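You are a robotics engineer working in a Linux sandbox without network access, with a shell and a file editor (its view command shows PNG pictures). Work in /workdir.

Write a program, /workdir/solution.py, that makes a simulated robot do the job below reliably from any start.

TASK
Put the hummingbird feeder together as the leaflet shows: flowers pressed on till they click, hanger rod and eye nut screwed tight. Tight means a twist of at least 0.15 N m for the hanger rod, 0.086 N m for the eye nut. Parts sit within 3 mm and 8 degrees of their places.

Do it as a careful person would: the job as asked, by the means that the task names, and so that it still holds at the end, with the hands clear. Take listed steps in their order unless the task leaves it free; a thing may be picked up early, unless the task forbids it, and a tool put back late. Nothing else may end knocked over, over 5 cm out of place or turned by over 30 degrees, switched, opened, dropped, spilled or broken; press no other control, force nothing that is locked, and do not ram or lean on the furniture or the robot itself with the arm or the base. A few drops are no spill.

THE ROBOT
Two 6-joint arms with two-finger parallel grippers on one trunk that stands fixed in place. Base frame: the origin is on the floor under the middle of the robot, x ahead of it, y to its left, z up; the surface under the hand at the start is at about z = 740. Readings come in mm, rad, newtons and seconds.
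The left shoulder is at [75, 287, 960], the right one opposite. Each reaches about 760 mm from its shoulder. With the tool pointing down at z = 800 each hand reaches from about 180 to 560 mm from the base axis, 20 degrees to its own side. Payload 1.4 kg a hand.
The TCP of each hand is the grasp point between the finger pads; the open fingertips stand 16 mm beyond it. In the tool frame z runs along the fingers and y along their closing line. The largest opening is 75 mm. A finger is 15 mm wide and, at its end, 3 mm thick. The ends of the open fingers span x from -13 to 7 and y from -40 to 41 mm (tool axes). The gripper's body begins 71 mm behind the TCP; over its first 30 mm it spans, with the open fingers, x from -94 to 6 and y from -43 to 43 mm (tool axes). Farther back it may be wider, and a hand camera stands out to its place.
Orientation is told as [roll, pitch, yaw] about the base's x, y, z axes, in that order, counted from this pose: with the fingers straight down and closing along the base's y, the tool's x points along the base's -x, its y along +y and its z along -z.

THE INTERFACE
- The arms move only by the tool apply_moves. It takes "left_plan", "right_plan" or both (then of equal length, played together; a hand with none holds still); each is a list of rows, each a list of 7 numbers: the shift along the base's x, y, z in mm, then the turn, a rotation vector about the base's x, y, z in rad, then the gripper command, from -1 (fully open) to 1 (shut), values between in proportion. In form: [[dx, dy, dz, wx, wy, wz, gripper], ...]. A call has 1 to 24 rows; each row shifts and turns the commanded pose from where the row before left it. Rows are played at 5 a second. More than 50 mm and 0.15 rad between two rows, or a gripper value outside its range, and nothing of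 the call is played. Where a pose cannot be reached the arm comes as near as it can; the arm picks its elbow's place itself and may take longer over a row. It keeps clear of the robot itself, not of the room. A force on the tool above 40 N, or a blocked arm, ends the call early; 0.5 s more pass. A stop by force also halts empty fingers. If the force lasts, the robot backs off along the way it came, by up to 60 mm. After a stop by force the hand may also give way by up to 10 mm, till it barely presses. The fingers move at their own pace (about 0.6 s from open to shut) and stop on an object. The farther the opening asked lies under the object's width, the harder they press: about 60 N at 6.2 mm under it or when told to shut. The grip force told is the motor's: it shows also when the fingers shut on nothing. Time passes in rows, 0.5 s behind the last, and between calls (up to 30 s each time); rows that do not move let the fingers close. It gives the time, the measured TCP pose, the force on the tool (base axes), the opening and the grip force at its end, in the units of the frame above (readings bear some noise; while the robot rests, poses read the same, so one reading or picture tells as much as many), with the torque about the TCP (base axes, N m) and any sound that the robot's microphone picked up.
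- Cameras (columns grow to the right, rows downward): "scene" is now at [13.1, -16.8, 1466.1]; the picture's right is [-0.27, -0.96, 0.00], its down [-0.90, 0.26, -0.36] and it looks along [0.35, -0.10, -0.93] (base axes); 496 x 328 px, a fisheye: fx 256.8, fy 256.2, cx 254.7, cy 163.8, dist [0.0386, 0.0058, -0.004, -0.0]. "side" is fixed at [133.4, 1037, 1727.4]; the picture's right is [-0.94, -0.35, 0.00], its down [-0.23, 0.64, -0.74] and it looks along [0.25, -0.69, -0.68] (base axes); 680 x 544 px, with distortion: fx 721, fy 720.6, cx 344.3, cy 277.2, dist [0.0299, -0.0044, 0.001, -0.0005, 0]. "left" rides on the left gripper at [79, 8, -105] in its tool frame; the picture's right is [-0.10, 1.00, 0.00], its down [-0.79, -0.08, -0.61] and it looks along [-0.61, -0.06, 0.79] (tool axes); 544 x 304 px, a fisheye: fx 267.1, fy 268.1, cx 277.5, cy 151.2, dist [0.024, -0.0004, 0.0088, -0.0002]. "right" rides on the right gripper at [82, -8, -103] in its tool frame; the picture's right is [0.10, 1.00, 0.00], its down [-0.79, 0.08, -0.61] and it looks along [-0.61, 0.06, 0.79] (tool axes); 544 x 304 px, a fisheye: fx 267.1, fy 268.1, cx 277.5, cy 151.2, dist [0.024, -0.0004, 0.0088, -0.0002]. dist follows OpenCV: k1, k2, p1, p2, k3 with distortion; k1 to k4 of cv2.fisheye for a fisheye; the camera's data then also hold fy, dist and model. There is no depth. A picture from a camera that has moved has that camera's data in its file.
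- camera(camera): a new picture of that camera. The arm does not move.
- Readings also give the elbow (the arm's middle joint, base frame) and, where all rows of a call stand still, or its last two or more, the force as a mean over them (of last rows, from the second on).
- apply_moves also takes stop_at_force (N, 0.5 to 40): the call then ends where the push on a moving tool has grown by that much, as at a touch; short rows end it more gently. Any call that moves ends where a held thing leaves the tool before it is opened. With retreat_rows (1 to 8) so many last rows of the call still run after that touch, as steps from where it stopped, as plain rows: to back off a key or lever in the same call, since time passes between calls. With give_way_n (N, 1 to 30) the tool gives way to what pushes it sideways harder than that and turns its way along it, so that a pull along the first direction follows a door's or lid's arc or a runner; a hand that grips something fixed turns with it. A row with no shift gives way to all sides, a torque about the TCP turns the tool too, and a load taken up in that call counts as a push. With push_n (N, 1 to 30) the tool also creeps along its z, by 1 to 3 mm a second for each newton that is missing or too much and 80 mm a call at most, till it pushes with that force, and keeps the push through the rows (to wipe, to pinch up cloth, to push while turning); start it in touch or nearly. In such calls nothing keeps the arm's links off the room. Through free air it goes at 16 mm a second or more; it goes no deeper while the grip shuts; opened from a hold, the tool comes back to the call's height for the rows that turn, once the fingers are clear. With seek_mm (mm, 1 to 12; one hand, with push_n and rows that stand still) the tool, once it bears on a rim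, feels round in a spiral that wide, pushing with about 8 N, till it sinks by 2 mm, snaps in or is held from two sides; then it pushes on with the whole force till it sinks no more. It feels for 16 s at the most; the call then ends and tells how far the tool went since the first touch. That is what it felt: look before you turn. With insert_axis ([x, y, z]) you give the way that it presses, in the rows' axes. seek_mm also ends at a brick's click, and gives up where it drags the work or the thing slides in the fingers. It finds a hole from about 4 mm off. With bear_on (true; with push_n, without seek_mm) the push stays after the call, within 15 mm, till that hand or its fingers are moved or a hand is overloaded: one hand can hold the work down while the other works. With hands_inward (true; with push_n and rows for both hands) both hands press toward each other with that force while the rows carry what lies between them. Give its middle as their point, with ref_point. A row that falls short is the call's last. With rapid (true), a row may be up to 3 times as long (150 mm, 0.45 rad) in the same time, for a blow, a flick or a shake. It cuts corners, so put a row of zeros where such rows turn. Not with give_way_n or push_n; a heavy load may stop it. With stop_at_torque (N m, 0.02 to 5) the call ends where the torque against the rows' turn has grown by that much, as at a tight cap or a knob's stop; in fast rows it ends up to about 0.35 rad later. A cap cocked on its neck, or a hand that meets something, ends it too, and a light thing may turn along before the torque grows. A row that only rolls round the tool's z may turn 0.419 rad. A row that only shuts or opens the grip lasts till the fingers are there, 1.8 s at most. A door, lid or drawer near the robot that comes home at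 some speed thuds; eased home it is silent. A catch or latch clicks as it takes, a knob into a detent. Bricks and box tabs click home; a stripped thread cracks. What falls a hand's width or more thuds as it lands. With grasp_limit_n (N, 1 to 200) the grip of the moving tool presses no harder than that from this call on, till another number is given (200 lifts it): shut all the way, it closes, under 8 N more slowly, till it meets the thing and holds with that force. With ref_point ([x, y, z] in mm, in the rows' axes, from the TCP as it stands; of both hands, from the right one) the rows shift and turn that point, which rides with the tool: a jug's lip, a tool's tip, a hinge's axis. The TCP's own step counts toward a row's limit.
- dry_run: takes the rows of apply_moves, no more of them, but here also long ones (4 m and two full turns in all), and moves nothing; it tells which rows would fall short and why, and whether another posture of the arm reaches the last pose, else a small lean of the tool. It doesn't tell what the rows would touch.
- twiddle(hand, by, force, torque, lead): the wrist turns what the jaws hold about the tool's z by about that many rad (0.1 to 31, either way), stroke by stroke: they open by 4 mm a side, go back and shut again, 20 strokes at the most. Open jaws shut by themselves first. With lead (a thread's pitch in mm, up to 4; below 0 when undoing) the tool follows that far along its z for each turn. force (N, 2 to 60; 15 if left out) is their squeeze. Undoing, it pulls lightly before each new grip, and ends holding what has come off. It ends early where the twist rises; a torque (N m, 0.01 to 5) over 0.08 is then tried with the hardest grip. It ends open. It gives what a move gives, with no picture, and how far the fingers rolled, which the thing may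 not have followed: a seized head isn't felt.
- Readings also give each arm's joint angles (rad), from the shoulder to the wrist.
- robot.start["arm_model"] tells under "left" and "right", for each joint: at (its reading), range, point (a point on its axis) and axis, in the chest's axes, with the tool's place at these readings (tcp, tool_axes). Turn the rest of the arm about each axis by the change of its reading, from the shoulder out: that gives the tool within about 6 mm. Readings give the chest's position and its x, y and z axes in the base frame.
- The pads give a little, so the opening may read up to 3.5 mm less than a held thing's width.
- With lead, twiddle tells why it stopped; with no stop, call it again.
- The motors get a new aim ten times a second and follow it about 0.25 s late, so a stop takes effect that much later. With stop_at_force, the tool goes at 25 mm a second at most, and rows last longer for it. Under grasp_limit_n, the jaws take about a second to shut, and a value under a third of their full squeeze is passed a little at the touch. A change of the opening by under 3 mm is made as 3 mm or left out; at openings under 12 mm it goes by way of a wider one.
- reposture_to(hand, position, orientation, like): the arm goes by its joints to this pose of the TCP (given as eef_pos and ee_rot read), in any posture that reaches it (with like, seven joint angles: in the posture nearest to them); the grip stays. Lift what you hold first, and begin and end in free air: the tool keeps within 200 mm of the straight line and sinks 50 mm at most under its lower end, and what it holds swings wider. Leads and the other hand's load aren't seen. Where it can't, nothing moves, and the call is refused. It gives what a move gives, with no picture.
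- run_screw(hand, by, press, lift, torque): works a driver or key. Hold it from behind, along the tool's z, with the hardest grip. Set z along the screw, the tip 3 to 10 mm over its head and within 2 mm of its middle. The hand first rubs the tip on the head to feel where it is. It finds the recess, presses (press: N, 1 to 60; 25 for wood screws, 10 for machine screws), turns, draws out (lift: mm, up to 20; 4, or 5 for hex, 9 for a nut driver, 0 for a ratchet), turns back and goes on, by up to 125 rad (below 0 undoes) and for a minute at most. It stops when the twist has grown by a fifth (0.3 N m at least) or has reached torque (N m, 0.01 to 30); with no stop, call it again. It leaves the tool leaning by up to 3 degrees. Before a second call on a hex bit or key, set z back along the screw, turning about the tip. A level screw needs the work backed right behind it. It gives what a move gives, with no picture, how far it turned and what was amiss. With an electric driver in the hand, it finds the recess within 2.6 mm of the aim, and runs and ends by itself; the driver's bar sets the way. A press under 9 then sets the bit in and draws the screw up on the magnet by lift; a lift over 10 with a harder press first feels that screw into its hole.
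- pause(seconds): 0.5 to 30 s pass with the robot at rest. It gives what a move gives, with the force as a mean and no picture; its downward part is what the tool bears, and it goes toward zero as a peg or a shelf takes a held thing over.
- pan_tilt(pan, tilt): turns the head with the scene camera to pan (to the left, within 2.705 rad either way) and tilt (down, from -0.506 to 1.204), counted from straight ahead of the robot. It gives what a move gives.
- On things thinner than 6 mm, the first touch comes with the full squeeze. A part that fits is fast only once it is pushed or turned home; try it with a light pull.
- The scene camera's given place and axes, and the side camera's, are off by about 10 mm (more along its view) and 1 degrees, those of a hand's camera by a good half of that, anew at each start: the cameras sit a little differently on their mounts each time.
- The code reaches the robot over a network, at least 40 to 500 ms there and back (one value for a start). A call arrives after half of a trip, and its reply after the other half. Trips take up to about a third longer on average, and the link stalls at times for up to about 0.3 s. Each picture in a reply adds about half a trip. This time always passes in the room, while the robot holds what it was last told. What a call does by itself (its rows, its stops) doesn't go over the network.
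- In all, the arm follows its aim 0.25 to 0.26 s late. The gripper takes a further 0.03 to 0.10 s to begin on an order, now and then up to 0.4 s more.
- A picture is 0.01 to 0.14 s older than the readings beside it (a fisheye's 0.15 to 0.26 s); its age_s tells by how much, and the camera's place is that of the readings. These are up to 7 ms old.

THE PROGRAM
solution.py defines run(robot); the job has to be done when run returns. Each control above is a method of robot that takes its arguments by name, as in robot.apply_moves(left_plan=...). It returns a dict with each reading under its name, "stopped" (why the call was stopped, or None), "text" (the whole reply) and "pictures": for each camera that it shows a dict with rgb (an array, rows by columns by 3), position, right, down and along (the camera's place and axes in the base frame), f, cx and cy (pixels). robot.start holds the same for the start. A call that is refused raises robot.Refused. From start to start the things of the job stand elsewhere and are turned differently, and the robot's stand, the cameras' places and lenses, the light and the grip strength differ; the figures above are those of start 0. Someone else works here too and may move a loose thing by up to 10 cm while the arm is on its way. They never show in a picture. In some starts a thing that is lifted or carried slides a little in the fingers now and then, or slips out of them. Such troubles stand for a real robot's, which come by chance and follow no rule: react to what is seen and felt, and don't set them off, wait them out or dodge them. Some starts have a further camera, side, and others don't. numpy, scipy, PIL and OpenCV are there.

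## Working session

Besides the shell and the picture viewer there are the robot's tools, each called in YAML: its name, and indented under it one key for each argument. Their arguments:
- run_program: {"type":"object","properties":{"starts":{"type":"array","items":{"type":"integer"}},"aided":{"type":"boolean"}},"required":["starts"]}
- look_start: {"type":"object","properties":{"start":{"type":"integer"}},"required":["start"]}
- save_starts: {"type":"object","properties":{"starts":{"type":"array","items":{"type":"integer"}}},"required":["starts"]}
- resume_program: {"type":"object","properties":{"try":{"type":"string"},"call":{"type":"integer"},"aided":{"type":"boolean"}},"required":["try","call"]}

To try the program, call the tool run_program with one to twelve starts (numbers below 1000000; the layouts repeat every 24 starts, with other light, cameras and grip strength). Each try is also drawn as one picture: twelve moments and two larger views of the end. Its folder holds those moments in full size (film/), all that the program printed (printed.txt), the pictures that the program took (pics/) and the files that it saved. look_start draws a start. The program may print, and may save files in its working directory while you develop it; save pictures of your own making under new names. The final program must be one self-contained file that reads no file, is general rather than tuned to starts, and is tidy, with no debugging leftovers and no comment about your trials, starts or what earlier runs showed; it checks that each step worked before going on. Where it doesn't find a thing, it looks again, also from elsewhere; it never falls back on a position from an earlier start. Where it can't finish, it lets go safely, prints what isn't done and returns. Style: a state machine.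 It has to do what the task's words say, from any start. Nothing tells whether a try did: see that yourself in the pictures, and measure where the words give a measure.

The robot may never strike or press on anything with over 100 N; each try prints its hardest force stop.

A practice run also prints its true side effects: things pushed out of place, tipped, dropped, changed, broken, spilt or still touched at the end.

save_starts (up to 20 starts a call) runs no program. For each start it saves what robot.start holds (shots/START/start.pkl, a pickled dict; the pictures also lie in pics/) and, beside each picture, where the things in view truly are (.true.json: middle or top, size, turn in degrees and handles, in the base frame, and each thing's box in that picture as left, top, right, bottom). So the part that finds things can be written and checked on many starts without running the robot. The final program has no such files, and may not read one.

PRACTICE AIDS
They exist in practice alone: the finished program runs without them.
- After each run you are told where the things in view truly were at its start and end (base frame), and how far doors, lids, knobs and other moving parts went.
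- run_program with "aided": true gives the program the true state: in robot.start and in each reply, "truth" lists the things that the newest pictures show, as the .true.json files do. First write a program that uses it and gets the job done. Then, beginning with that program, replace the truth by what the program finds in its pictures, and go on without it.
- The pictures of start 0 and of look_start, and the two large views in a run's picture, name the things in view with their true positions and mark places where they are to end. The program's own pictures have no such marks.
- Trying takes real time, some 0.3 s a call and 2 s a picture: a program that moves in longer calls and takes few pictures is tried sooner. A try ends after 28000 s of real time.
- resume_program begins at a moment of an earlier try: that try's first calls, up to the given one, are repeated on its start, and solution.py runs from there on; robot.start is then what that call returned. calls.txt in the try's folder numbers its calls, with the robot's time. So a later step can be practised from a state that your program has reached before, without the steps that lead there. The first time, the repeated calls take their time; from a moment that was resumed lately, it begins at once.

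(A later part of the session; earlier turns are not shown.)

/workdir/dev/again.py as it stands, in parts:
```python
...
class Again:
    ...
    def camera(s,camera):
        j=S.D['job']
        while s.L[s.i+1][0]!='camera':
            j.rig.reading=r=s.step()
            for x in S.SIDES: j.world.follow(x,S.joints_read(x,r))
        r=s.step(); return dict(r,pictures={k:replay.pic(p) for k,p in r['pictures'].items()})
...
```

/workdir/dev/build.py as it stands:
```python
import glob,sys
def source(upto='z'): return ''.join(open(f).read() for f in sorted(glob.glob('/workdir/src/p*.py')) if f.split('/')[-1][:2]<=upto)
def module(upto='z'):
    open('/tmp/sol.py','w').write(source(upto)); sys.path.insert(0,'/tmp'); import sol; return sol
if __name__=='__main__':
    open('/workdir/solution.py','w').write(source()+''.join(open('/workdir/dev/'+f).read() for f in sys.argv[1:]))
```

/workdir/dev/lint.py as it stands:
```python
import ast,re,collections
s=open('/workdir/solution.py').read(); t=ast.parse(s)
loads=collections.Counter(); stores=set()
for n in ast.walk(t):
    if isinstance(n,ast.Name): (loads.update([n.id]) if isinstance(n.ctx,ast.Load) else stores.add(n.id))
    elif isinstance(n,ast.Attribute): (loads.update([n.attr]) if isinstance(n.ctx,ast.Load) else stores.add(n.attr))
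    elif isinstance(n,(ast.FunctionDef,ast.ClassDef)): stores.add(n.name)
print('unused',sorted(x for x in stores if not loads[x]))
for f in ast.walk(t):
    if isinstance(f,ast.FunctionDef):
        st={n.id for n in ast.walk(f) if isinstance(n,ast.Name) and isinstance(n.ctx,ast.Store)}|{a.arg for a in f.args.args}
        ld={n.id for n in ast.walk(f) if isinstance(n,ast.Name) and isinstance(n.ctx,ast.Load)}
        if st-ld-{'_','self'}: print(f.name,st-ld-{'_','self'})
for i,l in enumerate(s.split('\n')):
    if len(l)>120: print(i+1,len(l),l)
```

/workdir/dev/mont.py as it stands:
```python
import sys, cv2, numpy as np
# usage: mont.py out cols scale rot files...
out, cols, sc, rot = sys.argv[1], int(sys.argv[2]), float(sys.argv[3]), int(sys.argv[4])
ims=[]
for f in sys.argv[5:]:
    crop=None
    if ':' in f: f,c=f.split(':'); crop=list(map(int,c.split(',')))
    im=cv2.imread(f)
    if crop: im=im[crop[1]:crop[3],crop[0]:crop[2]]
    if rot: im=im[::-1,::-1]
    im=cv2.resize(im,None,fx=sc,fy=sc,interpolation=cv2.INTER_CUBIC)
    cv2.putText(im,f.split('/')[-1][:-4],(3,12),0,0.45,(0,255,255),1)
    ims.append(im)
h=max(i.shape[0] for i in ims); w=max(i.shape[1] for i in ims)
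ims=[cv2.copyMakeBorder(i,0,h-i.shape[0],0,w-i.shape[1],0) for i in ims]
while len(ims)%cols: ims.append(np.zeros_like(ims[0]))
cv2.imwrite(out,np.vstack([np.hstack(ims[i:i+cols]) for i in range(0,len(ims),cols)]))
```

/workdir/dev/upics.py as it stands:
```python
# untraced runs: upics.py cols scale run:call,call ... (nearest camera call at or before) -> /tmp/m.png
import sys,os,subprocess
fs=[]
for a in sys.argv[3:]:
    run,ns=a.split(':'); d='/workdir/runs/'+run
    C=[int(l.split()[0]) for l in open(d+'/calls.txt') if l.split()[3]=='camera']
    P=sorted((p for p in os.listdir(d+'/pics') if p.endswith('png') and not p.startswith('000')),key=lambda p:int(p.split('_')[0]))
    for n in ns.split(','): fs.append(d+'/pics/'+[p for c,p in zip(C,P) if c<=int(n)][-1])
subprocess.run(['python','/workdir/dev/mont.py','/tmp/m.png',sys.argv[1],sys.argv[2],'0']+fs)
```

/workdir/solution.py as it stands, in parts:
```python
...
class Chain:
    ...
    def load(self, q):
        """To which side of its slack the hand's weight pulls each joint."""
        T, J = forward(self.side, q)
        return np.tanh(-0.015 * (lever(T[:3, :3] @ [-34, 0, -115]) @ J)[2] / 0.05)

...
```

run_program:
  starts: [436,437,438,439,440,441,442,443,444,445,446,447]

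```text
start 436: the program ran to its end; ended at 1696 s after 736 calls; force stops 0; side effects: none; picture: runs/047_start436/film.png
truly, at the start (base frame, mm): nectar dish middle [426.0, -44.0, 776.0], turned -91.0 degrees; perch ring middle [369.0, 199.0, 750.0], turned -176.0 degrees; feeder cover middle [500.0, -243.0, 752.0], turned -2.0 degrees; rain guard middle [345.0, 438.0, 757.0], turned -6.0 degrees; ant moat middle [392.0, -449.0, 752.0], turned -11.0 degrees; feeding flower middle [541.0, -107.0, 749.0], turned -51.0 degrees; feeding flower middle [345.0, -237.0, 749.0], turned 157.0 degrees; feeding flower middle [619.0, -37.0, 749.0], turned 176.0 degrees; feeding flower middle [629.0, -92.0, 749.0], turned -1.0 degrees; feeding flower middle [421.0, -354.0, 749.0], turned -5.0 degrees; hanger rod middle [568.0, 225.0, 797.0], turned -65.0 degrees; eye nut middle [603.0, 393.0, 748.0], turned -64.0 degrees; drilled block middle [580.0, 198.0, 746.0], turned -65.0 degrees
truly, at the end (base frame, mm): nectar dish middle [295.0, 9.0, 776.0], turned -163.0 degrees; perch ring middle [296.0, 9.0, 774.0], turned 72.0 degrees; feeder cover middle [295.0, 9.0, 788.0], turned -48.0 degrees; rain guard middle [296.0, 9.0, 853.0], turned -136.0 degrees; ant moat middle [296.0, 9.0, 881.0], turned -29.0 degrees; feeding flower middle [339.0, 14.0, 794.0], turned -50.0 degrees; feeding flower middle [313.0, -31.0, 794.0], turned 169.0 degrees; feeding flower middle [304.0, 52.0, 794.0], turned 131.0 degrees; feeding flower middle [257.0, 31.0, 794.0], turned -142.0 degrees; feeding flower middle [263.0, -20.0, 794.0], turned -45.0 degrees; hanger rod middle [295.0, 9.0, 852.0], turned 168.0 degrees; eye nut middle [295.0, 9.0, 918.0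], turned 5.0 degrees
The feeder is put together.

start 437: the program ran to its end; ended at 1570 s after 799 calls; force stops 0; side effects: none; picture: runs/047_start437/film.png
truly, at the start (base frame, mm): nectar dish middle [488.0, 7.0, 776.0], turned -91.0 degrees; perch ring middle [494.0, 206.0, 750.0], turned -87.0 degrees; feeder cover middle [532.0, -207.0, 752.0], turned -99.0 degrees; rain guard middle [382.0, 409.0, 757.0], turned -5.0 degrees; ant moat middle [625.0, -353.0, 752.0], turned 156.0 degrees; feeding flower middle [341.0, -101.0, 749.0], turned -24.0 degrees; feeding flower middle [369.0, -7.0, 749.0], turned 157.0 degrees; feeding flower middle [329.0, -238.0, 749.0], turned -25.0 degrees; feeding flower middle [335.0, -422.0, 749.0], turned -44.0 degrees; feeding flower middle [459.0, -483.0, 749.0], turned 155.0 degrees; hanger rod middle [699.0, 340.0, 797.0], turned -119.0 degrees; eye nut middle [694.0, 420.0, 748.0], turned 83.0 degrees
truly, at the end (base frame, mm): nectar dish middle [252.0, 114.0, 776.0], turned -132.0 degrees; perch ring middle [252.0, 115.0, 774.0], turned -138.0 degrees; feeder cover middle [252.0, 114.0, 788.0], turned -64.0 degrees; rain guard middle [252.0, 114.0, 853.0], turned -106.0 degrees; ant moat middle [252.0, 114.0, 881.0], turned 79.0 degrees; feeding flower middle [221.0, 146.0, 794.0], turned 17.0 degrees; feeding flower middle [273.0, 152.0, 794.0], turned 171.0 degrees; feeding flower middle [212.0, 95.0, 794.0], turned -17.0 degrees; feeding flower middle [257.0, 70.0, 794.0], turned -8.0 degrees; feeding flower middle [295.0, 106.0, 794.0], turned -96.0 degrees; hanger rod middle [252.0, 114.0, 852.0], turned -100.0 degrees; eye nut middle [252.0, 114.0, 918.0], turned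 -163.0 degrees
Trouble: the hand's goal is no longer under it.
Trouble: the flower can't be fitted as it is held.
The feeder is put together.

start 438: the program ran to its end; ended at 1723 s after 766 calls; force stops 0; side effects: none; picture: runs/047_start438/film.png
truly, at the start (base frame, mm): nectar dish middle [596.0, 98.0, 776.0], turned -8.0 degrees; perch ring middle [572.0, 325.0, 750.0], turned -89.0 degrees; feeder cover middle [317.0, 62.0, 752.0], turned 129.0 degrees; rain guard middle [493.0, 532.0, 757.0], turned 169.0 degrees; ant moat middle [447.0, -185.0, 752.0], turned 158.0 degrees; feeding flower middle [562.0, -330.0, 749.0], turned -157.0 degrees; feeding flower middle [533.0, -101.0, 749.0], turned 151.0 degrees; feeding flower middle [468.0, -252.0, 749.0], turned -61.0 degrees; feeding flower middle [669.0, -134.0, 749.0], turned -77.0 degrees; feeding flower middle [366.0, -224.0, 749.0], turned -122.0 degrees; hanger rod middle [729.0, 408.0, 797.0], turned -96.0 degrees; eye nut middle [265.0, 220.0, 748.0], turned -16.0 degrees
truly, at the end (base frame, mm): nectar dish middle [303.0, 1.0, 776.0], turned -114.0 degrees; perch ring middle [305.0, 0.0, 774.0], turned 91.0 degrees; feeder cover middle [303.0, 1.0, 788.0], turned 52.0 degrees; rain guard middle [303.0, 1.0, 853.0], turned -44.0 degrees; ant moat middle [303.0, 1.0, 881.0], turned 115.0 degrees; feeding flower middle [259.0, 2.0, 794.0], turned 39.0 degrees; feeding flower middle [337.0, -27.0, 794.0], turned 82.0 degrees; feeding flower middle [339.0, 25.0, 794.0], turned -125.0 degrees; feeding flower middle [291.0, 43.0, 794.0], turned -73.0 degrees; feeding flower middle [288.0, -41.0, 794.0], turned -150.0 degrees; hanger rod middle [303.0,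 1.0, 852.0], turned -126.0 degrees; eye nut middle [303.0, 1.0, 918.0], turned 11.0 degrees
The feeder is put together.

start 439: the program ran to its end; ended at 1755 s after 782 calls; force stops 1, the hardest at 40 N; side effects: none; picture: runs/047_start439/film.png
truly, at the start (base frame, mm): nectar dish middle [420.0, 45.0, 776.0], turned 111.0 degrees; perch ring middle [494.0, 277.0, 750.0], turned -80.0 degrees; feeder cover middle [512.0, -139.0, 752.0], turned -172.0 degrees; rain guard middle [554.0, 508.0, 757.0], turned 102.0 degrees; ant moat middle [344.0, -436.0, 752.0], turned -93.0 degrees; feeding flower middle [529.0, -270.0, 749.0], turned 133.0 degrees; feeding flower middle [271.0, -185.0, 749.0], turned -98.0 degrees; feeding flower middle [563.0, 18.0, 749.0], turned -139.0 degrees; feeding flower middle [346.0, -271.0, 749.0], turned -122.0 degrees; feeding flower middle [505.0, -331.0, 749.0], turned 145.0 degrees; hanger rod middle [702.0, 373.0, 797.0], turned -108.0 degrees; eye nut middle [584.0, 102.0, 748.0], turned -61.0 degrees
truly, at the end (base frame, mm): nectar dish middle [305.0, 0.0, 776.0], turned -44.0 degrees; perch ring middle [305.0, -1.0, 774.0], turned 108.0 degrees; feeder cover middle [305.0, 0.0, 788.0], turned 35.0 degrees; rain guard middle [305.0, 0.0, 853.0], turned -101.0 degrees; ant moat middle [305.0, 0.0, 881.0], turned -68.0 degrees; feeding flower middle [305.0, 44.0, 794.0], turned 27.0 degrees; feeding flower middle [279.0, -35.0, 794.0], turned -166.0 degrees; feeding flower middle [330.0, -35.0, 794.0], turned 111.0 degrees; feeding flower middle [347.0, 14.0, 794.0], turned 161.0 degrees; feeding flower middle [263.0, 14.0, 794.0], turned 38.0 degrees; hanger rod middle [305.0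, 0.0, 852.0], turned 161.0 degrees; eye nut middle [305.0, 0.0, 918.0], turned -73.0 degrees
Trouble: stopped in row 7 (left hand): the force on the tool passed its limit at 40 N (the readings are from after the stop); the commanded pose is now the measured one.
The feeder is put together.

start 440: the program ran to its end; ended at 1580 s after 791 calls; force stops 0; side effects: none; picture: runs/047_start440/film.png
truly, at the start (base frame, mm): nectar dish middle [316.0, 41.0, 776.0], turned 102.0 degrees; perch ring middle [424.0, 278.0, 750.0], turned -18.0 degrees; feeder cover middle [633.0, -351.0, 752.0], turned 33.0 degrees; rain guard middle [422.0, 494.0, 757.0], turned -173.0 degrees; ant moat middle [489.0, -209.0, 752.0], turned 85.0 degrees; feeding flower middle [586.0, -185.0, 749.0], turned 157.0 degrees; feeding flower middle [621.0, -130.0, 749.0], turned -26.0 degrees; feeding flower middle [519.0, -109.0, 749.0], turned 133.0 degrees; feeding flower middle [403.0, -374.0, 749.0], turned 112.0 degrees; feeding flower middle [478.0, 12.0, 749.0], turned 34.0 degrees; hanger rod middle [605.0, 359.0, 797.0], turned -94.0 degrees; eye nut middle [584.0, -13.0, 748.0], turned 18.0 degrees; drilled block middle [603.0, 329.0, 746.0], turned -94.0 degrees
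truly, at the end (base frame, mm): nectar dish middle [326.0, 33.0, 776.0], turned 34.0 degrees; perch ring middle [326.0, 34.0, 774.0], turned -116.0 degrees; feeder cover middle [326.0, 34.0, 788.0], turned 17.0 degrees; rain guard middle [326.0, 34.0, 853.0], turned 23.0 degrees; ant moat middle [326.0, 34.0, 881.0], turned 6.0 degrees; feeding flower middle [290.0, 8.0, 794.0], turned 89.0 degrees; feeding flower middle [290.0, 60.0, 794.0], turned 2.0 degrees; feeding flower middle [340.0, 75.0, 794.0], turned 172.0 degrees; feeding flower middle [339.0, -8.0, 794.0], turned 135.0 degrees; feeding flower middle [370.0, 33.0, 794.0], turned 72.0 degrees; hanger rod middle [326.0, 33.0, 852.0], turned -119.0 degrees; eye nut middle [326.0, 33.0, 918.0], turned -161.0 degrees
The feeder is put together.

start 441: the program ran to its end; ended at 1691 s after 851 calls; force stops 1, the hardest at 40 N; side effects: none; picture: runs/047_start441/film.png
truly, at the start (base frame, mm): nectar dish middle [539.0, 43.0, 776.0], turned -92.0 degrees; perch ring middle [518.0, 237.0, 750.0], turned -89.0 degrees; feeder cover middle [495.0, -143.0, 752.0], turned -99.0 degrees; rain guard middle [431.0, 480.0, 757.0], turned -36.0 degrees; ant moat middle [338.0, -287.0, 752.0], turned -31.0 degrees; feeding flower middle [292.0, -187.0, 749.0], turned 75.0 degrees; feeding flower middle [336.0, 6.0, 749.0], turned -144.0 degrees; feeding flower middle [660.0, -73.0, 749.0], turned -110.0 degrees; feeding flower middle [655.0, -259.0, 749.0], turned -50.0 degrees; feeding flower middle [477.0, -315.0, 749.0], turned 160.0 degrees; hanger rod middle [698.0, 384.0, 797.0], turned -79.0 degrees; eye nut middle [750.0, 310.0, 748.0], turned 155.0 degrees
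truly, at the end (base frame, mm): nectar dish middle [312.0, 1.0, 776.0], turned 163.0 degrees; perch ring middle [314.0, 2.0, 774.0], turned 163.0 degrees; feeder cover middle [312.0, 2.0, 788.0], turned -152.0 degrees; rain guard middle [313.0, 1.0, 853.0], turned 158.0 degrees; ant moat middle [313.0, 1.0, 881.0], turned -24.0 degrees; feeding flower middle [352.0, -18.0, 794.0], turned -65.0 degrees; feeding flower middle [343.0, 33.0, 794.0], turned 123.0 degrees; feeding flower middle [269.0, -6.0, 794.0], turned 153.0 degrees; feeding flower middle [306.0, -42.0, 794.0], turned -67.0 degrees; feeding flower middle [291.0, 41.0, 794.0], turned 167.0 degrees; hanger rod middle [312.0, 1.0, 852.0], turned -120.0 degrees; eye nut middle [312.0, 1.0, 918.0], turned 179.0 degrees
Trouble: stopped in row 1 (left hand): the force on the tool passed its limit at 40 N (the readings are from after the stop); the commanded pose is now the measured one.
Trouble: no hand can get at the eye nut.
The feeder is put together.

start 442: the program ran to its end; ended at 1709 s after 766 calls; force stops 0; side effects: none; picture: runs/047_start442/film.png
truly, at the start (base frame, mm): nectar dish middle [420.0, 99.0, 776.0], turned -9.0 degrees; perch ring middle [534.0, 304.0, 750.0], turned -94.0 degrees; feeder cover middle [411.0, -78.0, 752.0], turned 95.0 degrees; rain guard middle [387.0, 523.0, 757.0], turned 171.0 degrees; ant moat middle [641.0, 72.0, 752.0], turned -92.0 degrees; feeding flower middle [503.0, -217.0, 749.0], turned -39.0 degrees; feeding flower middle [569.0, -84.0, 749.0], turned -160.0 degrees; feeding flower middle [479.0, -400.0, 749.0], turned -120.0 degrees; feeding flower middle [354.0, -206.0, 749.0], turned -8.0 degrees; feeding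 flower middle [518.0, -273.0, 749.0], turned -40.0 degrees; hanger rod middle [764.0, 403.0, 797.0], turned -97.0 degrees; eye nut middle [583.0, 467.0, 748.0], turned 122.0 degrees
truly, at the end (base frame, mm): nectar dish middle [293.0, 87.0, 776.0], turned -91.0 degrees; perch ring middle [293.0, 88.0, 774.0], turned 161.0 degrees; feeder cover middle [292.0, 86.0, 788.0], turned 42.0 degrees; rain guard middle [293.0, 87.0, 853.0], turned 63.0 degrees; ant moat middle [293.0, 86.0, 881.0], turned -143.0 degrees; feeding flower middle [288.0, 130.0, 794.0], turned -41.0 degrees; feeding flower middle [333.0, 104.0, 794.0], turned 107.0 degrees; feeding flower middle [270.0, 49.0, 794.0], turned -138.0 degrees; feeding flower middle [322.0, 54.0, 794.0], turned 12.0 degrees; feeding flower middle [249.0, 96.0, 794.0], turned -96.0 degrees; hanger rod middle [293.0, 87.0, 852.0], turned -112.0 degrees; eye nut middle [293.0, 87.0, 918.0], turned -155.0 degrees
The feeder is put together.

start 443: the program ran to its end; ended at 1763 s after 872 calls; force stops 0; side effects: none; picture: runs/047_start443/film.png
truly, at the start (base frame, mm): nectar dish middle [404.0, -135.0, 776.0], turned 170.0 degrees; perch ring middle [560.0, 105.0, 750.0], turned -90.0 degrees; feeder cover middle [611.0, -91.0, 752.0], turned -72.0 degrees; rain guard middle [382.0, 325.0, 757.0], turned 122.0 degrees; ant moat middle [423.0, -544.0, 752.0], turned 86.0 degrees; feeding flower middle [553.0, -396.0, 749.0], turned -141.0 degrees; feeding flower middle [432.0, -294.0, 749.0], turned -26.0 degrees; feeding flower middle [705.0, -264.0, 749.0], turned -45.0 degrees; feeding flower middle [498.0, -433.0, 749.0], turned -35.0 degrees; feeding flower middle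 [598.0, -295.0, 749.0], turned 102.0 degrees; hanger rod middle [691.0, 295.0, 797.0], turned -88.0 degrees; eye nut middle [759.0, 246.0, 748.0], turned -162.0 degrees
truly, at the end (base frame, mm): nectar dish middle [311.0, -5.0, 776.0], turned 86.0 degrees; perch ring middle [312.0, -6.0, 774.0], turned 65.0 degrees; feeder cover middle [311.0, -5.0, 788.0], turned -142.0 degrees; rain guard middle [311.0, -5.0, 853.0], turned -50.0 degrees; ant moat middle [311.0, -5.0, 881.0], turned -170.0 degrees; feeding flower middle [336.0, 31.0, 794.0], turned 99.0 degrees; feeding flower middle [312.0, -49.0, 794.0], turned -26.0 degrees; feeding flower middle [270.0, -20.0, 794.0], turned -115.0 degrees; feeding flower middle [284.0, 30.0, 794.0], turned 169.0 degrees; feeding flower middle [353.0, -17.0, 794.0], turned 10.0 degrees; hanger rod middle [311.0, -5.0, 852.0], turned -135.0 degrees; eye nut middle [311.0, -5.0, 918.0], turned -163.0 degrees
Trouble: stopped in row 11 (right hand): the held thing left the tool; the commanded pose is now the measured one.
The feeder is put together.

start 444: the program ran to its end; ended at 1565 s after 815 calls; force stops 0; side effects: none; picture: runs/047_start444/film.png
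truly, at the start (base frame, mm): nectar dish middle [452.0, 80.0, 776.0], turned -91.0 degrees; perch ring middle [502.0, 275.0, 750.0], turned -92.0 degrees; feeder cover middle [489.0, -116.0, 752.0], turned -75.0 degrees; rain guard middle [432.0, 522.0, 757.0], turned 32.0 degrees; ant moat middle [660.0, -126.0, 752.0], turned 49.0 degrees; feeding flower middle [564.0, 7.0, 749.0], turned 86.0 degrees; feeding flower middle [299.0, 3.0, 749.0], turned -99.0 degrees; feeding flower middle [400.0, -402.0, 749.0], turned -84.0 degrees; feeding flower middle [555.0, -377.0, 749.0], turned 48.0 degrees; feeding flower middle [337.0, -176.0, 749.0], turned -118.0 degrees; hanger rod middle [620.0, 503.0, 797.0], turned -94.0 degrees; eye nut middle [686.0, 330.0, 748.0], turned -111.0 degrees
truly, at the end (base frame, mm): nectar dish middle [304.0, 11.0, 776.0], turned 177.0 degrees; perch ring middle [306.0, 12.0, 774.0], turned 177.0 degrees; feeder cover middle [304.0, 12.0, 788.0], turned -120.0 degrees; rain guard middle [305.0, 12.0, 853.0], turned -70.0 degrees; ant moat middle [305.0, 12.0, 881.0], turned 41.0 degrees; feeding flower middle [313.0, 55.0, 794.0], turned -14.0 degrees; feeding flower middle [348.0, 16.0, 794.0], turned -134.0 degrees; feeding flower middle [266.0, 34.0, 794.0], turned 153.0 degrees; feeding flower middle [271.0, -18.0, 794.0], turned -51.0 degrees; feeding flower middle [322.0, -29.0, 794.0], turned -123.0 degrees; hanger rod middle [304.0, 11.0, 852.0], turned -142.0 degrees; eye nut middle [304.0, 11.0, 918.0], turned -173.0 degrees
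The feeder is put together.

start 445: the program ran to its end; ended at 1546 s after 768 calls; force stops 0; side effects: none; picture: runs/047_start445/film.png
truly, at the start (base frame, mm): nectar dish middle [479.0, -59.0, 776.0], turned -178.0 degrees; perch ring middle [468.0, 132.0, 750.0], turned 2.0 degrees; feeder cover middle [302.0, -158.0, 752.0], turned 85.0 degrees; rain guard middle [308.0, 389.0, 757.0], turned 75.0 degrees; ant moat middle [514.0, -337.0, 752.0], turned 47.0 degrees; feeding flower middle [433.0, -526.0, 749.0], turned -91.0 degrees; feeding flower middle [666.0, -281.0, 749.0], turned -120.0 degrees; feeding flower middle [372.0, -377.0, 749.0], turned -91.0 degrees; feeding flower middle [525.0, -411.0, 749.0], turned -145.0 degrees; feeding flower middle [650.0, -438.0, 749.0], turned 180.0 degrees; hanger rod middle [597.0, 356.0, 797.0], turned -101.0 degrees; eye nut middle [616.0, -71.0, 748.0], turned 73.0 degrees
truly, at the end (base frame, mm): nectar dish middle [305.0, 43.0, 776.0], turned 72.0 degrees; perch ring middle [304.0, 43.0, 774.0], turned -133.0 degrees; feeder cover middle [305.0, 43.0, 788.0], turned -25.0 degrees; rain guard middle [305.0, 43.0, 853.0], turned -79.0 degrees; ant moat middle [305.0, 43.0, 881.0], turned -55.0 degrees; feeding flower middle [296.0, 87.0, 794.0], turned -121.0 degrees; feeding flower middle [337.0, 14.0, 794.0], turned 107.0 degrees; feeding flower middle [286.0, 3.0, 794.0], turned -97.0 degrees; feeding flower middle [343.0, 65.0, 794.0], turned -142.0 degrees; feeding flower middle [261.0, 48.0, 794.0], turned 91.0 degrees; hanger rod middle [305.0, 43.0, 852.0], turned 180.0 degrees; eye nut middle [305.0, 43.0, 918.0], turned -38.0 degrees
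The feeder is put together.

start 446: the program ran to its end; ended at 1692 s after 815 calls; force stops 0; side effects: none; picture: runs/047_start446/film.png
truly, at the start (base frame, mm): nectar dish middle [515.0, 120.0, 776.0], turned -89.0 degrees; perch ring middle [510.0, 305.0, 750.0], turned -90.0 degrees; feeder cover middle [344.0, -108.0, 752.0], turned 96.0 degrees; rain guard middle [378.0, 557.0, 757.0], turned 80.0 degrees; ant moat middle [567.0, -304.0, 752.0], turned 177.0 degrees; feeding flower middle [387.0, 110.0, 749.0], turned 122.0 degrees; feeding flower middle [575.0, -218.0, 749.0], turned 166.0 degrees; feeding flower middle [385.0, -220.0, 749.0], turned 18.0 degrees; feeding flower middle [635.0, -131.0, 749.0], turned 149.0 degrees; feeding flower middle [633.0, -61.0, 749.0], turned 173.0 degrees; hanger rod middle [634.0, 509.0, 797.0], turned -106.0 degrees; eye nut middle [327.0, 280.0, 748.0], turned 5.0 degrees; drilled block middle [625.0, 480.0, 746.0], turned -106.0 degrees
truly, at the end (base frame, mm): nectar dish middle [267.0, 84.0, 776.0], turned 170.0 degrees; perch ring middle [268.0, 84.0, 774.0], turned 165.0 degrees; feeder cover middle [267.0, 84.0, 788.0], turned 67.0 degrees; rain guard middle [268.0, 84.0, 853.0], turned -54.0 degrees; ant moat middle [267.0, 83.0, 881.0], turned -174.0 degrees; feeding flower middle [296.0, 117.0, 794.0], turned 19.0 degrees; feeding flower middle [263.0, 40.0, 794.0], turned -99.0 degrees; feeding flower middle [308.0, 67.0, 794.0], turned 49.0 degrees; feeding flower middle [224.0, 73.0, 794.0], turned 66.0 degrees; feeding flower middle [244.0, 121.0, 794.0], turned 154.0 degrees; hanger rod middle [267.0, 84.0, 852.0], turned -156.0 degrees; eye nut middle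 [267.0, 84.0, 918.0], turned -175.0 degrees
Trouble: the hand's goal is no longer under it.
The feeder is put together.

start 447: the program ran to its end; ended at 1555 s after 793 calls; force stops 0; side effects: none; picture: runs/047_start447/film.png
truly, at the start (base frame, mm): nectar dish middle [428.0, -42.0, 776.0], turned -180.0 degrees; perch ring middle [509.0, 174.0, 750.0], turned -88.0 degrees; feeder cover middle [708.0, -436.0, 752.0], turned -13.0 degrees; rain guard middle [390.0, 384.0, 757.0], turned 175.0 degrees; ant moat middle [433.0, -172.0, 752.0], turned 40.0 degrees; feeding flower middle [453.0, -304.0, 749.0], turned -114.0 degrees; feeding flower middle [542.0, -113.0, 749.0], turned -9.0 degrees; feeding flower middle [355.0, -374.0, 749.0], turned 161.0 degrees; feeding flower middle [550.0, -9.0, 749.0], turned -157.0 degrees; feeding flower middle [549.0, -247.0, 749.0], turned -139.0 degrees; hanger rod middle [726.0, 281.0, 797.0], turned -83.0 degrees; eye nut middle [636.0, 389.0, 748.0], turned -60.0 degrees
truly, at the end (base frame, mm): nectar dish middle [311.0, 2.0, 776.0], turned 127.0 degrees; perch ring middle [311.0, 2.0, 774.0], turned 146.0 degrees; feeder cover middle [310.0, 2.0, 788.0], turned -18.0 degrees; rain guard middle [311.0, 3.0, 853.0], turned 48.0 degrees; ant moat middle [311.0, 2.0, 881.0], turned 33.0 degrees; feeding flower middle [297.0, 44.0, 794.0], turned -102.0 degrees; feeding flower middle [346.0, 28.0, 794.0], turned 11.0 degrees; feeding flower middle [296.0, -40.0, 794.0], turned 158.0 degrees; feeding flower middle [346.0, -24.0, 794.0], turned -134.0 degrees; feeding flower middle [266.0, 2.0, 794.0], turned -114.0 degrees; hanger rod middle [311.0, 2.0, 852.0], turned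 -96.0 degrees; eye nut middle [311.0, 2.0, 918.0], turned -161.0 degrees
Trouble: stopped in row 10 (left hand): the held thing left the tool; the commanded pose is now the measured one.
The feeder is put together.
```

```bash
cd /workdir; cat > dev/ucalls.py <<'E'
# untraced runs: compact call list with durations; ucalls.py run first last
import sys
C=[l.split() for l in open(f'/workdir/runs/{sys.argv[1]}/calls.txt')]
print(' '.join((f'[{c[0]}]' if c[3]=='camera' else f'{c[3][0]}{float(c[1])-float(p[1]):.1f}') for p,c in zip(C,C[1:]) if int(sys.argv[2])<=int(c[0])<=int(sys.argv[3])))
E
python - <<'E'
import re,numpy as np
for s in (439,441,443,447):
    C=[l.split() for l in open(f'runs/047_start{s}/calls.txt')]; k=''.join(c[3][0] for c in C); t=[float(c[1]) for c in C]
    print(s,[(C[m.start()][0],k[m.start()-6:m.start()+6],np.diff(t[m.start()-1:m.start()+3]).round(1).tolist()) for m in re.finditer('r',k) if 5<m.start()<len(k)-6 and k[m.start()+1:m.start()+3]=='aa' and k[m.start()-1]=='a' and np.diff(t[m.start():m.start()+3])[0]<2.3])
E
grep -n "def press" -A32 src/p9_job.py
```

```text
439 [('489', 'raacaaraaaca', [1.1, 1.8, 1.8])]
441 []
443 [('48', 'aaaacaraaaca', [0.8, 1.7, 1.7])]
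447 [('533', 'aaaacaraacac', [0.8, 1.6, 1.5])]
305:    def press(self):
306-        """Presses the held part down: gently, or if it is a flower ever harder till it clicks."""
307-        arm, q = self.arm, self.arm.q
308-        way = unit(self.dish.T[:3, 3] - 300 * UP - self.step.place(0))
309-        for force in self.step.pushes:
310-            if not self.rig.clicked:
311-                arm.push(q, force * way)
312-        arm.push(arm.q, np.zeros(3))
313-        if self.body.kind is FLOWER and not self.rig.clicked:
314-            self.body.fitted = False
315-            raise Trouble("the flower does not click")
316-        return self.leave
317-
318-    def screw(self):
319-        """Makes one stroke with the held rod or nut, in short strides once it is on its seat."""
320-        step, arm, thread = self.step, self.arm, self.step.thread
321-        start = self.upright(arm.tool()[:3, :3], self.over_support()[2])
322-        room = min(PI if self.body.kind is NUT else 3.6, SIDES[arm.side] * arm.q[5] + 1.9)
323-        axis, angle = step.place(0), 0.0
324-        while angle < room - 0.05 and not thread.tight():
325-            stride = min(0.12 if thread.seated() else room / 4, room - angle)
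326-            arm.swivel(start, axis, -angle, -angle - stride, force=-thread.push() * UP)
327-            angle += stride
328-            thread.twists.append(arm.twist())
329-        thread.turned += angle
330-        thread.strokes += 1
331-        arm.push(arm.q, np.zeros(3))
332-        self.world.blur(self.world.doubt(self.world.built(), (6 if thread.seated() else 0.7) * RESTING))
333-        self.release(wide=True)
334-        self.tie(np.interp(thread.turned, [0, thread.length], [step.loose, step.seat]), 2)
335-        if thread.strokes > thread.length and not thread.tight():
336-            raise Trouble(f"the {self.body.kind.name} does not get tight")
337-        return self.leave if thread.tight() else self.regrip
```

View /workdir/runs/047_start437/film.png

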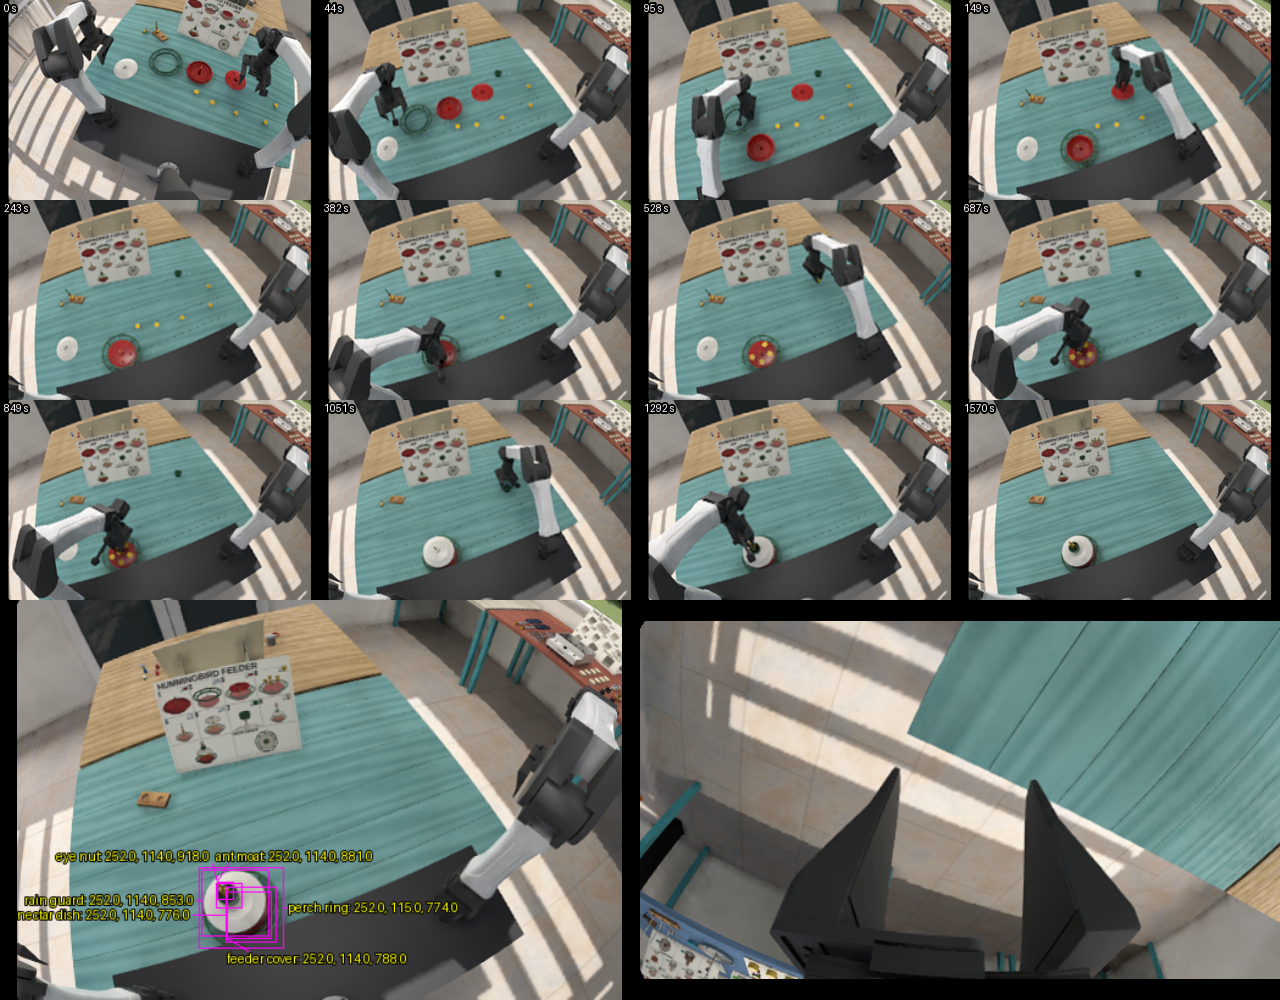

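```bash
cd /workdir && N=$(awk '$2>149 && $2<250 && $4=="camera"{printf "%s,",$1}' runs/047_start437/calls.txt | sed 's/,$//'); echo $N; python dev/upics.py 5 0.55 047_start437:$N; python dev/ucalls.py 047_start437 90 160; echo; python dev/ucalls.py 047_start446 60 200
```

```text
91,94,97,102,108,111,114,116,121,123,126,135,140
a1.7 [91] a5.2 a5.0 [94] a3.9 a2.1 [97] a1.9 a2.0 a4.4 a4.2 [102] a2.1 a1.2 a2.0 a1.6 a2.4 [108] r1.1 a1.8 [111] a1.8 a1.8 [114] a2.3 [116] a1.4 a1.2 a2.2 a2.4 [121] a4.2 [123] a3.4 a2.0 [126] a1.4 a3.6 a1.2 a1.2 a2.6 a3.6 a1.6 a2.3 [135] a5.5 a4.0 a3.6 a3.6 [140] a1.8 a1.7 [143] a2.6 [145] a1.3 a1.8 a2.4 [149] a4.1 a3.8 [152] a2.4 a2.1 [155] a3.8 a1.2 a2.4 a3.6 a1.6

a2.0 [61] a4.5 [63] a2.1 a2.2 a2.5 a3.0 [68] r1.4 a3.2 [71] a1.9 a1.9 [74] a2.7 [76] a1.6 a1.3 a1.3 a1.3 a1.9 a2.5 [83] a3.8 a3.7 [86] a2.0 a3.6 [89] a2.7 a1.3 a1.3 a2.7 a2.7 a1.7 a2.5 [97] a3.9 a3.5 a4.7 [101] a2.1 a1.9 [104] a2.5 [106] a1.5 a2.1 a2.6 [110] a3.8 a3.5 [113] a4.4 a1.9 [116] a2.1 a1.9 a4.1 a3.9 [121] a2.3 a1.3 a2.1 a1.7 a2.6 [127] r1.3 a2.7 [130] a2.0 a1.9 [133] a2.7 [135] a1.4 a2.1 a2.5 [139] a5.2 [141] a3.3 a2.0 [144] a1.5 a2.9 a3.5 a2.8 a2.4 [150] a5.4 [152] a1.9 a2.0 [155] a2.5 [157] a1.5 a2.1 a2.5 [161] a5.0 a4.7 [164] a2.8 a2.2 [167] a2.4 a1.2 a1.3 a1.4 a1.3 a1.3 a2.7 a2.5 a1.7 a1.7 a1.7 a2.7 [180] r1.7 a4.7 a4.7 a3.5 [185] a1.9 a1.9 [188] a2.7 [190] a1.5 a1.3 a1.3 a1.9 a2.4 [196] a4.4 a3.9 [199] a2.7
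```

View /tmp/m.png

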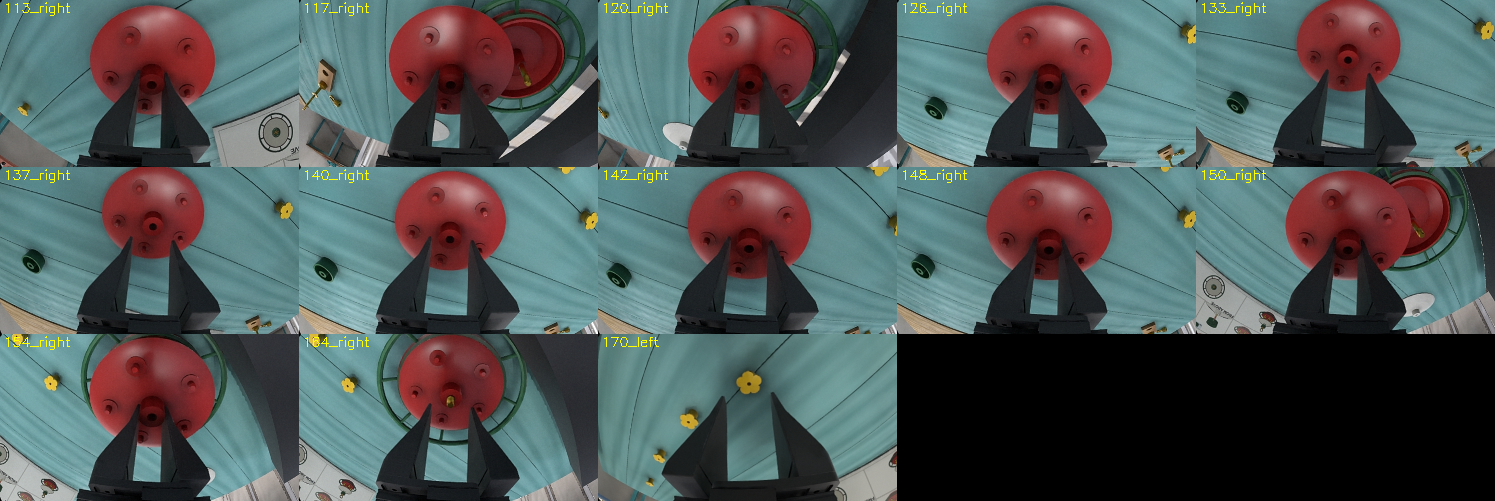

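```bash
cd /workdir; cat > dev/peek.py <<'E'
def run(robot):
    s=robot.start
    print({k:v for k,v in s.items() if k.endswith(('eef_pos','_force','joint angles','moment')) or k=='stopped'})
    seen={}
    for c in ('scene','left','right'):
        for t in robot.camera(camera=c).get('truth',[]):
            if isinstance(t,dict): seen[(t.get('name'),str(t.get('middle')))]=1
    print([k for k in seen if any(w in str(k[0]) for w in('dish','cover','ring','rod','nut','block'))])
E
cp dev/peek.py solution.py; python -c "
import json,glob; print(str(json.load(open(glob.glob('shots/0/pics/*scene.true.json')[0])))[:400])"
```

```text
{'time_s': 0.0, 'things': [{'name': 'nectar dish', 'centre': [528.0, -49.0, 776.0], 'size': [146.0, 146.0, 73.0], 'yaw': -84.0, 'tilt': 0, 'foot_top_z': [740.0, 813.0], 'box': [195, 79, 239, 116]}, {'name': 'perch ring', 'centre': [460.0, 187.0, 750.0], 'size': [192.0, 192.0, 20.0], 'yaw': -101.0, 'tilt': 0, 'foot_top_z': [740.0, 760.0], 'box': [128, 111, 179, 161]}, {'name': 'feeder cover', 'cent
```

resume_program:
  try: "047_start437"
  call: 94
  aided: true

```text
start 437: the program ran to its end; ended at 162 s after 3 calls; force stops 0; side effects: feeder cover is still touched; picture: runs/048_start437/film.png
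truly, at the start (base frame, mm): nectar dish middle [488.0, 7.0, 776.0], turned -91.0 degrees; perch ring middle [494.0, 206.0, 750.0], turned -87.0 degrees; feeder cover middle [532.0, -207.0, 752.0], turned -99.0 degrees; rain guard middle [382.0, 409.0, 757.0], turned -5.0 degrees; ant moat middle [625.0, -353.0, 752.0], turned 156.0 degrees; feeding flower middle [341.0, -101.0, 749.0], turned -24.0 degrees; feeding flower middle [369.0, -7.0, 749.0], turned 157.0 degrees; feeding flower middle [329.0, -238.0, 749.0], turned -25.0 degrees; feeding flower middle [335.0, -422.0, 749.0], turned -44.0 degrees; feeding flower middle [459.0, -483.0, 749.0], turned 155.0 degrees; hanger rod middle [699.0, 340.0, 797.0], turned -119.0 degrees; eye nut middle [694.0, 420.0, 748.0], turned 83.0 degrees
truly, at the end (base frame, mm): nectar dish middle [284.0, 111.0, 776.0], turned -95.0 degrees; perch ring middle [283.0, 112.0, 774.0], turned -102.0 degrees; feeder cover middle [373.0, 122.0, 829.0], turned 41.0 degrees; rain guard middle [382.0, 409.0, 757.0], turned -5.0 degrees; ant moat middle [625.0, -353.0, 752.0], turned 156.0 degrees; feeding flower middle [341.0, -101.0, 749.0], turned -24.0 degrees; feeding flower middle [369.0, -7.0, 749.0], turned 157.0 degrees; feeding flower middle [329.0, -238.0, 749.0], turned -25.0 degrees; feeding flower middle [335.0, -422.0, 749.0], turned -44.0 degrees; feeding flower middle [459.0, -483.0, 749.0], turned 155.0 degrees; hanger rod middle [699.0, 340.0, 797.0], turned -119.0 degrees; eye nut middle [694.0, 420.0, 748.0], turned 83.0 degrees; drilled block middle [685.0, 314.0, 746.0], turned -119.0 degrees
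{'stopped': None, 'left_eef_pos': [159.1, 527.7, 1001.6], 'left_force': [0.0, 0.0, -1.7], 'left_moment': [0.03, 0.0, 0.05], 'left_gripper_force': 0.1, 'left_joint angles': [-1.154, 0.075, 0.0, 1.662, 1.401, 1.581, -0.005], 'right_eef_pos': [371.9, 121.9, 845.0], 'right_force': [1.3, 0.9, -1.0], 'right_moment': [-0.04, -0.03, -0.01], 'right_gripper_force': 34.2, 'right_joint angles': [0.984, 1.232, 0.0, 0.417, 1.342, 1.536, -0.803]}
[('nectar dish', 'None'), ('perch ring', 'None'), ('feeder cover', 'None'), ('hanger rod', 'None'), ('eye nut', 'None'), ('drilled block', 'None')]
```

```bash
cd /workdir && python dev/build.py && python dev/lint.py && md5sum solution.py && wc -l solution.py src/*.py && ls && ls runs 2>/dev/null | tail -30
```

```text
unused ['_', '__init__']
691ae73699959c96b5921840a236f682  solution.py
  2541 solution.py
   195 src/p1_geometry.py
   381 src/p2_vision.py
   152 src/p3_parts.py
   211 src/p4_world.py
   273 src/p5_sight.py
   147 src/p6_room.py
   231 src/p7_arm.py
   334 src/p8_plan.py
   617 src/p9_job.py
  5082 total
bak
dev
pics
runs
shots
solution.py
src
start0
045_start142
045_start193
045_start409
045_start415
045_start423
046_start424
046_start425
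046_start426
046_start427
046_start428
046_start429
046_start430
046_start431
046_start432
046_start433
046_start434
046_start435
047_start436
047_start437
047_start438
047_start439
047_start440
047_start441
047_start442
047_start443
047_start444
047_start445
047_start446
047_start447
048_start437
```

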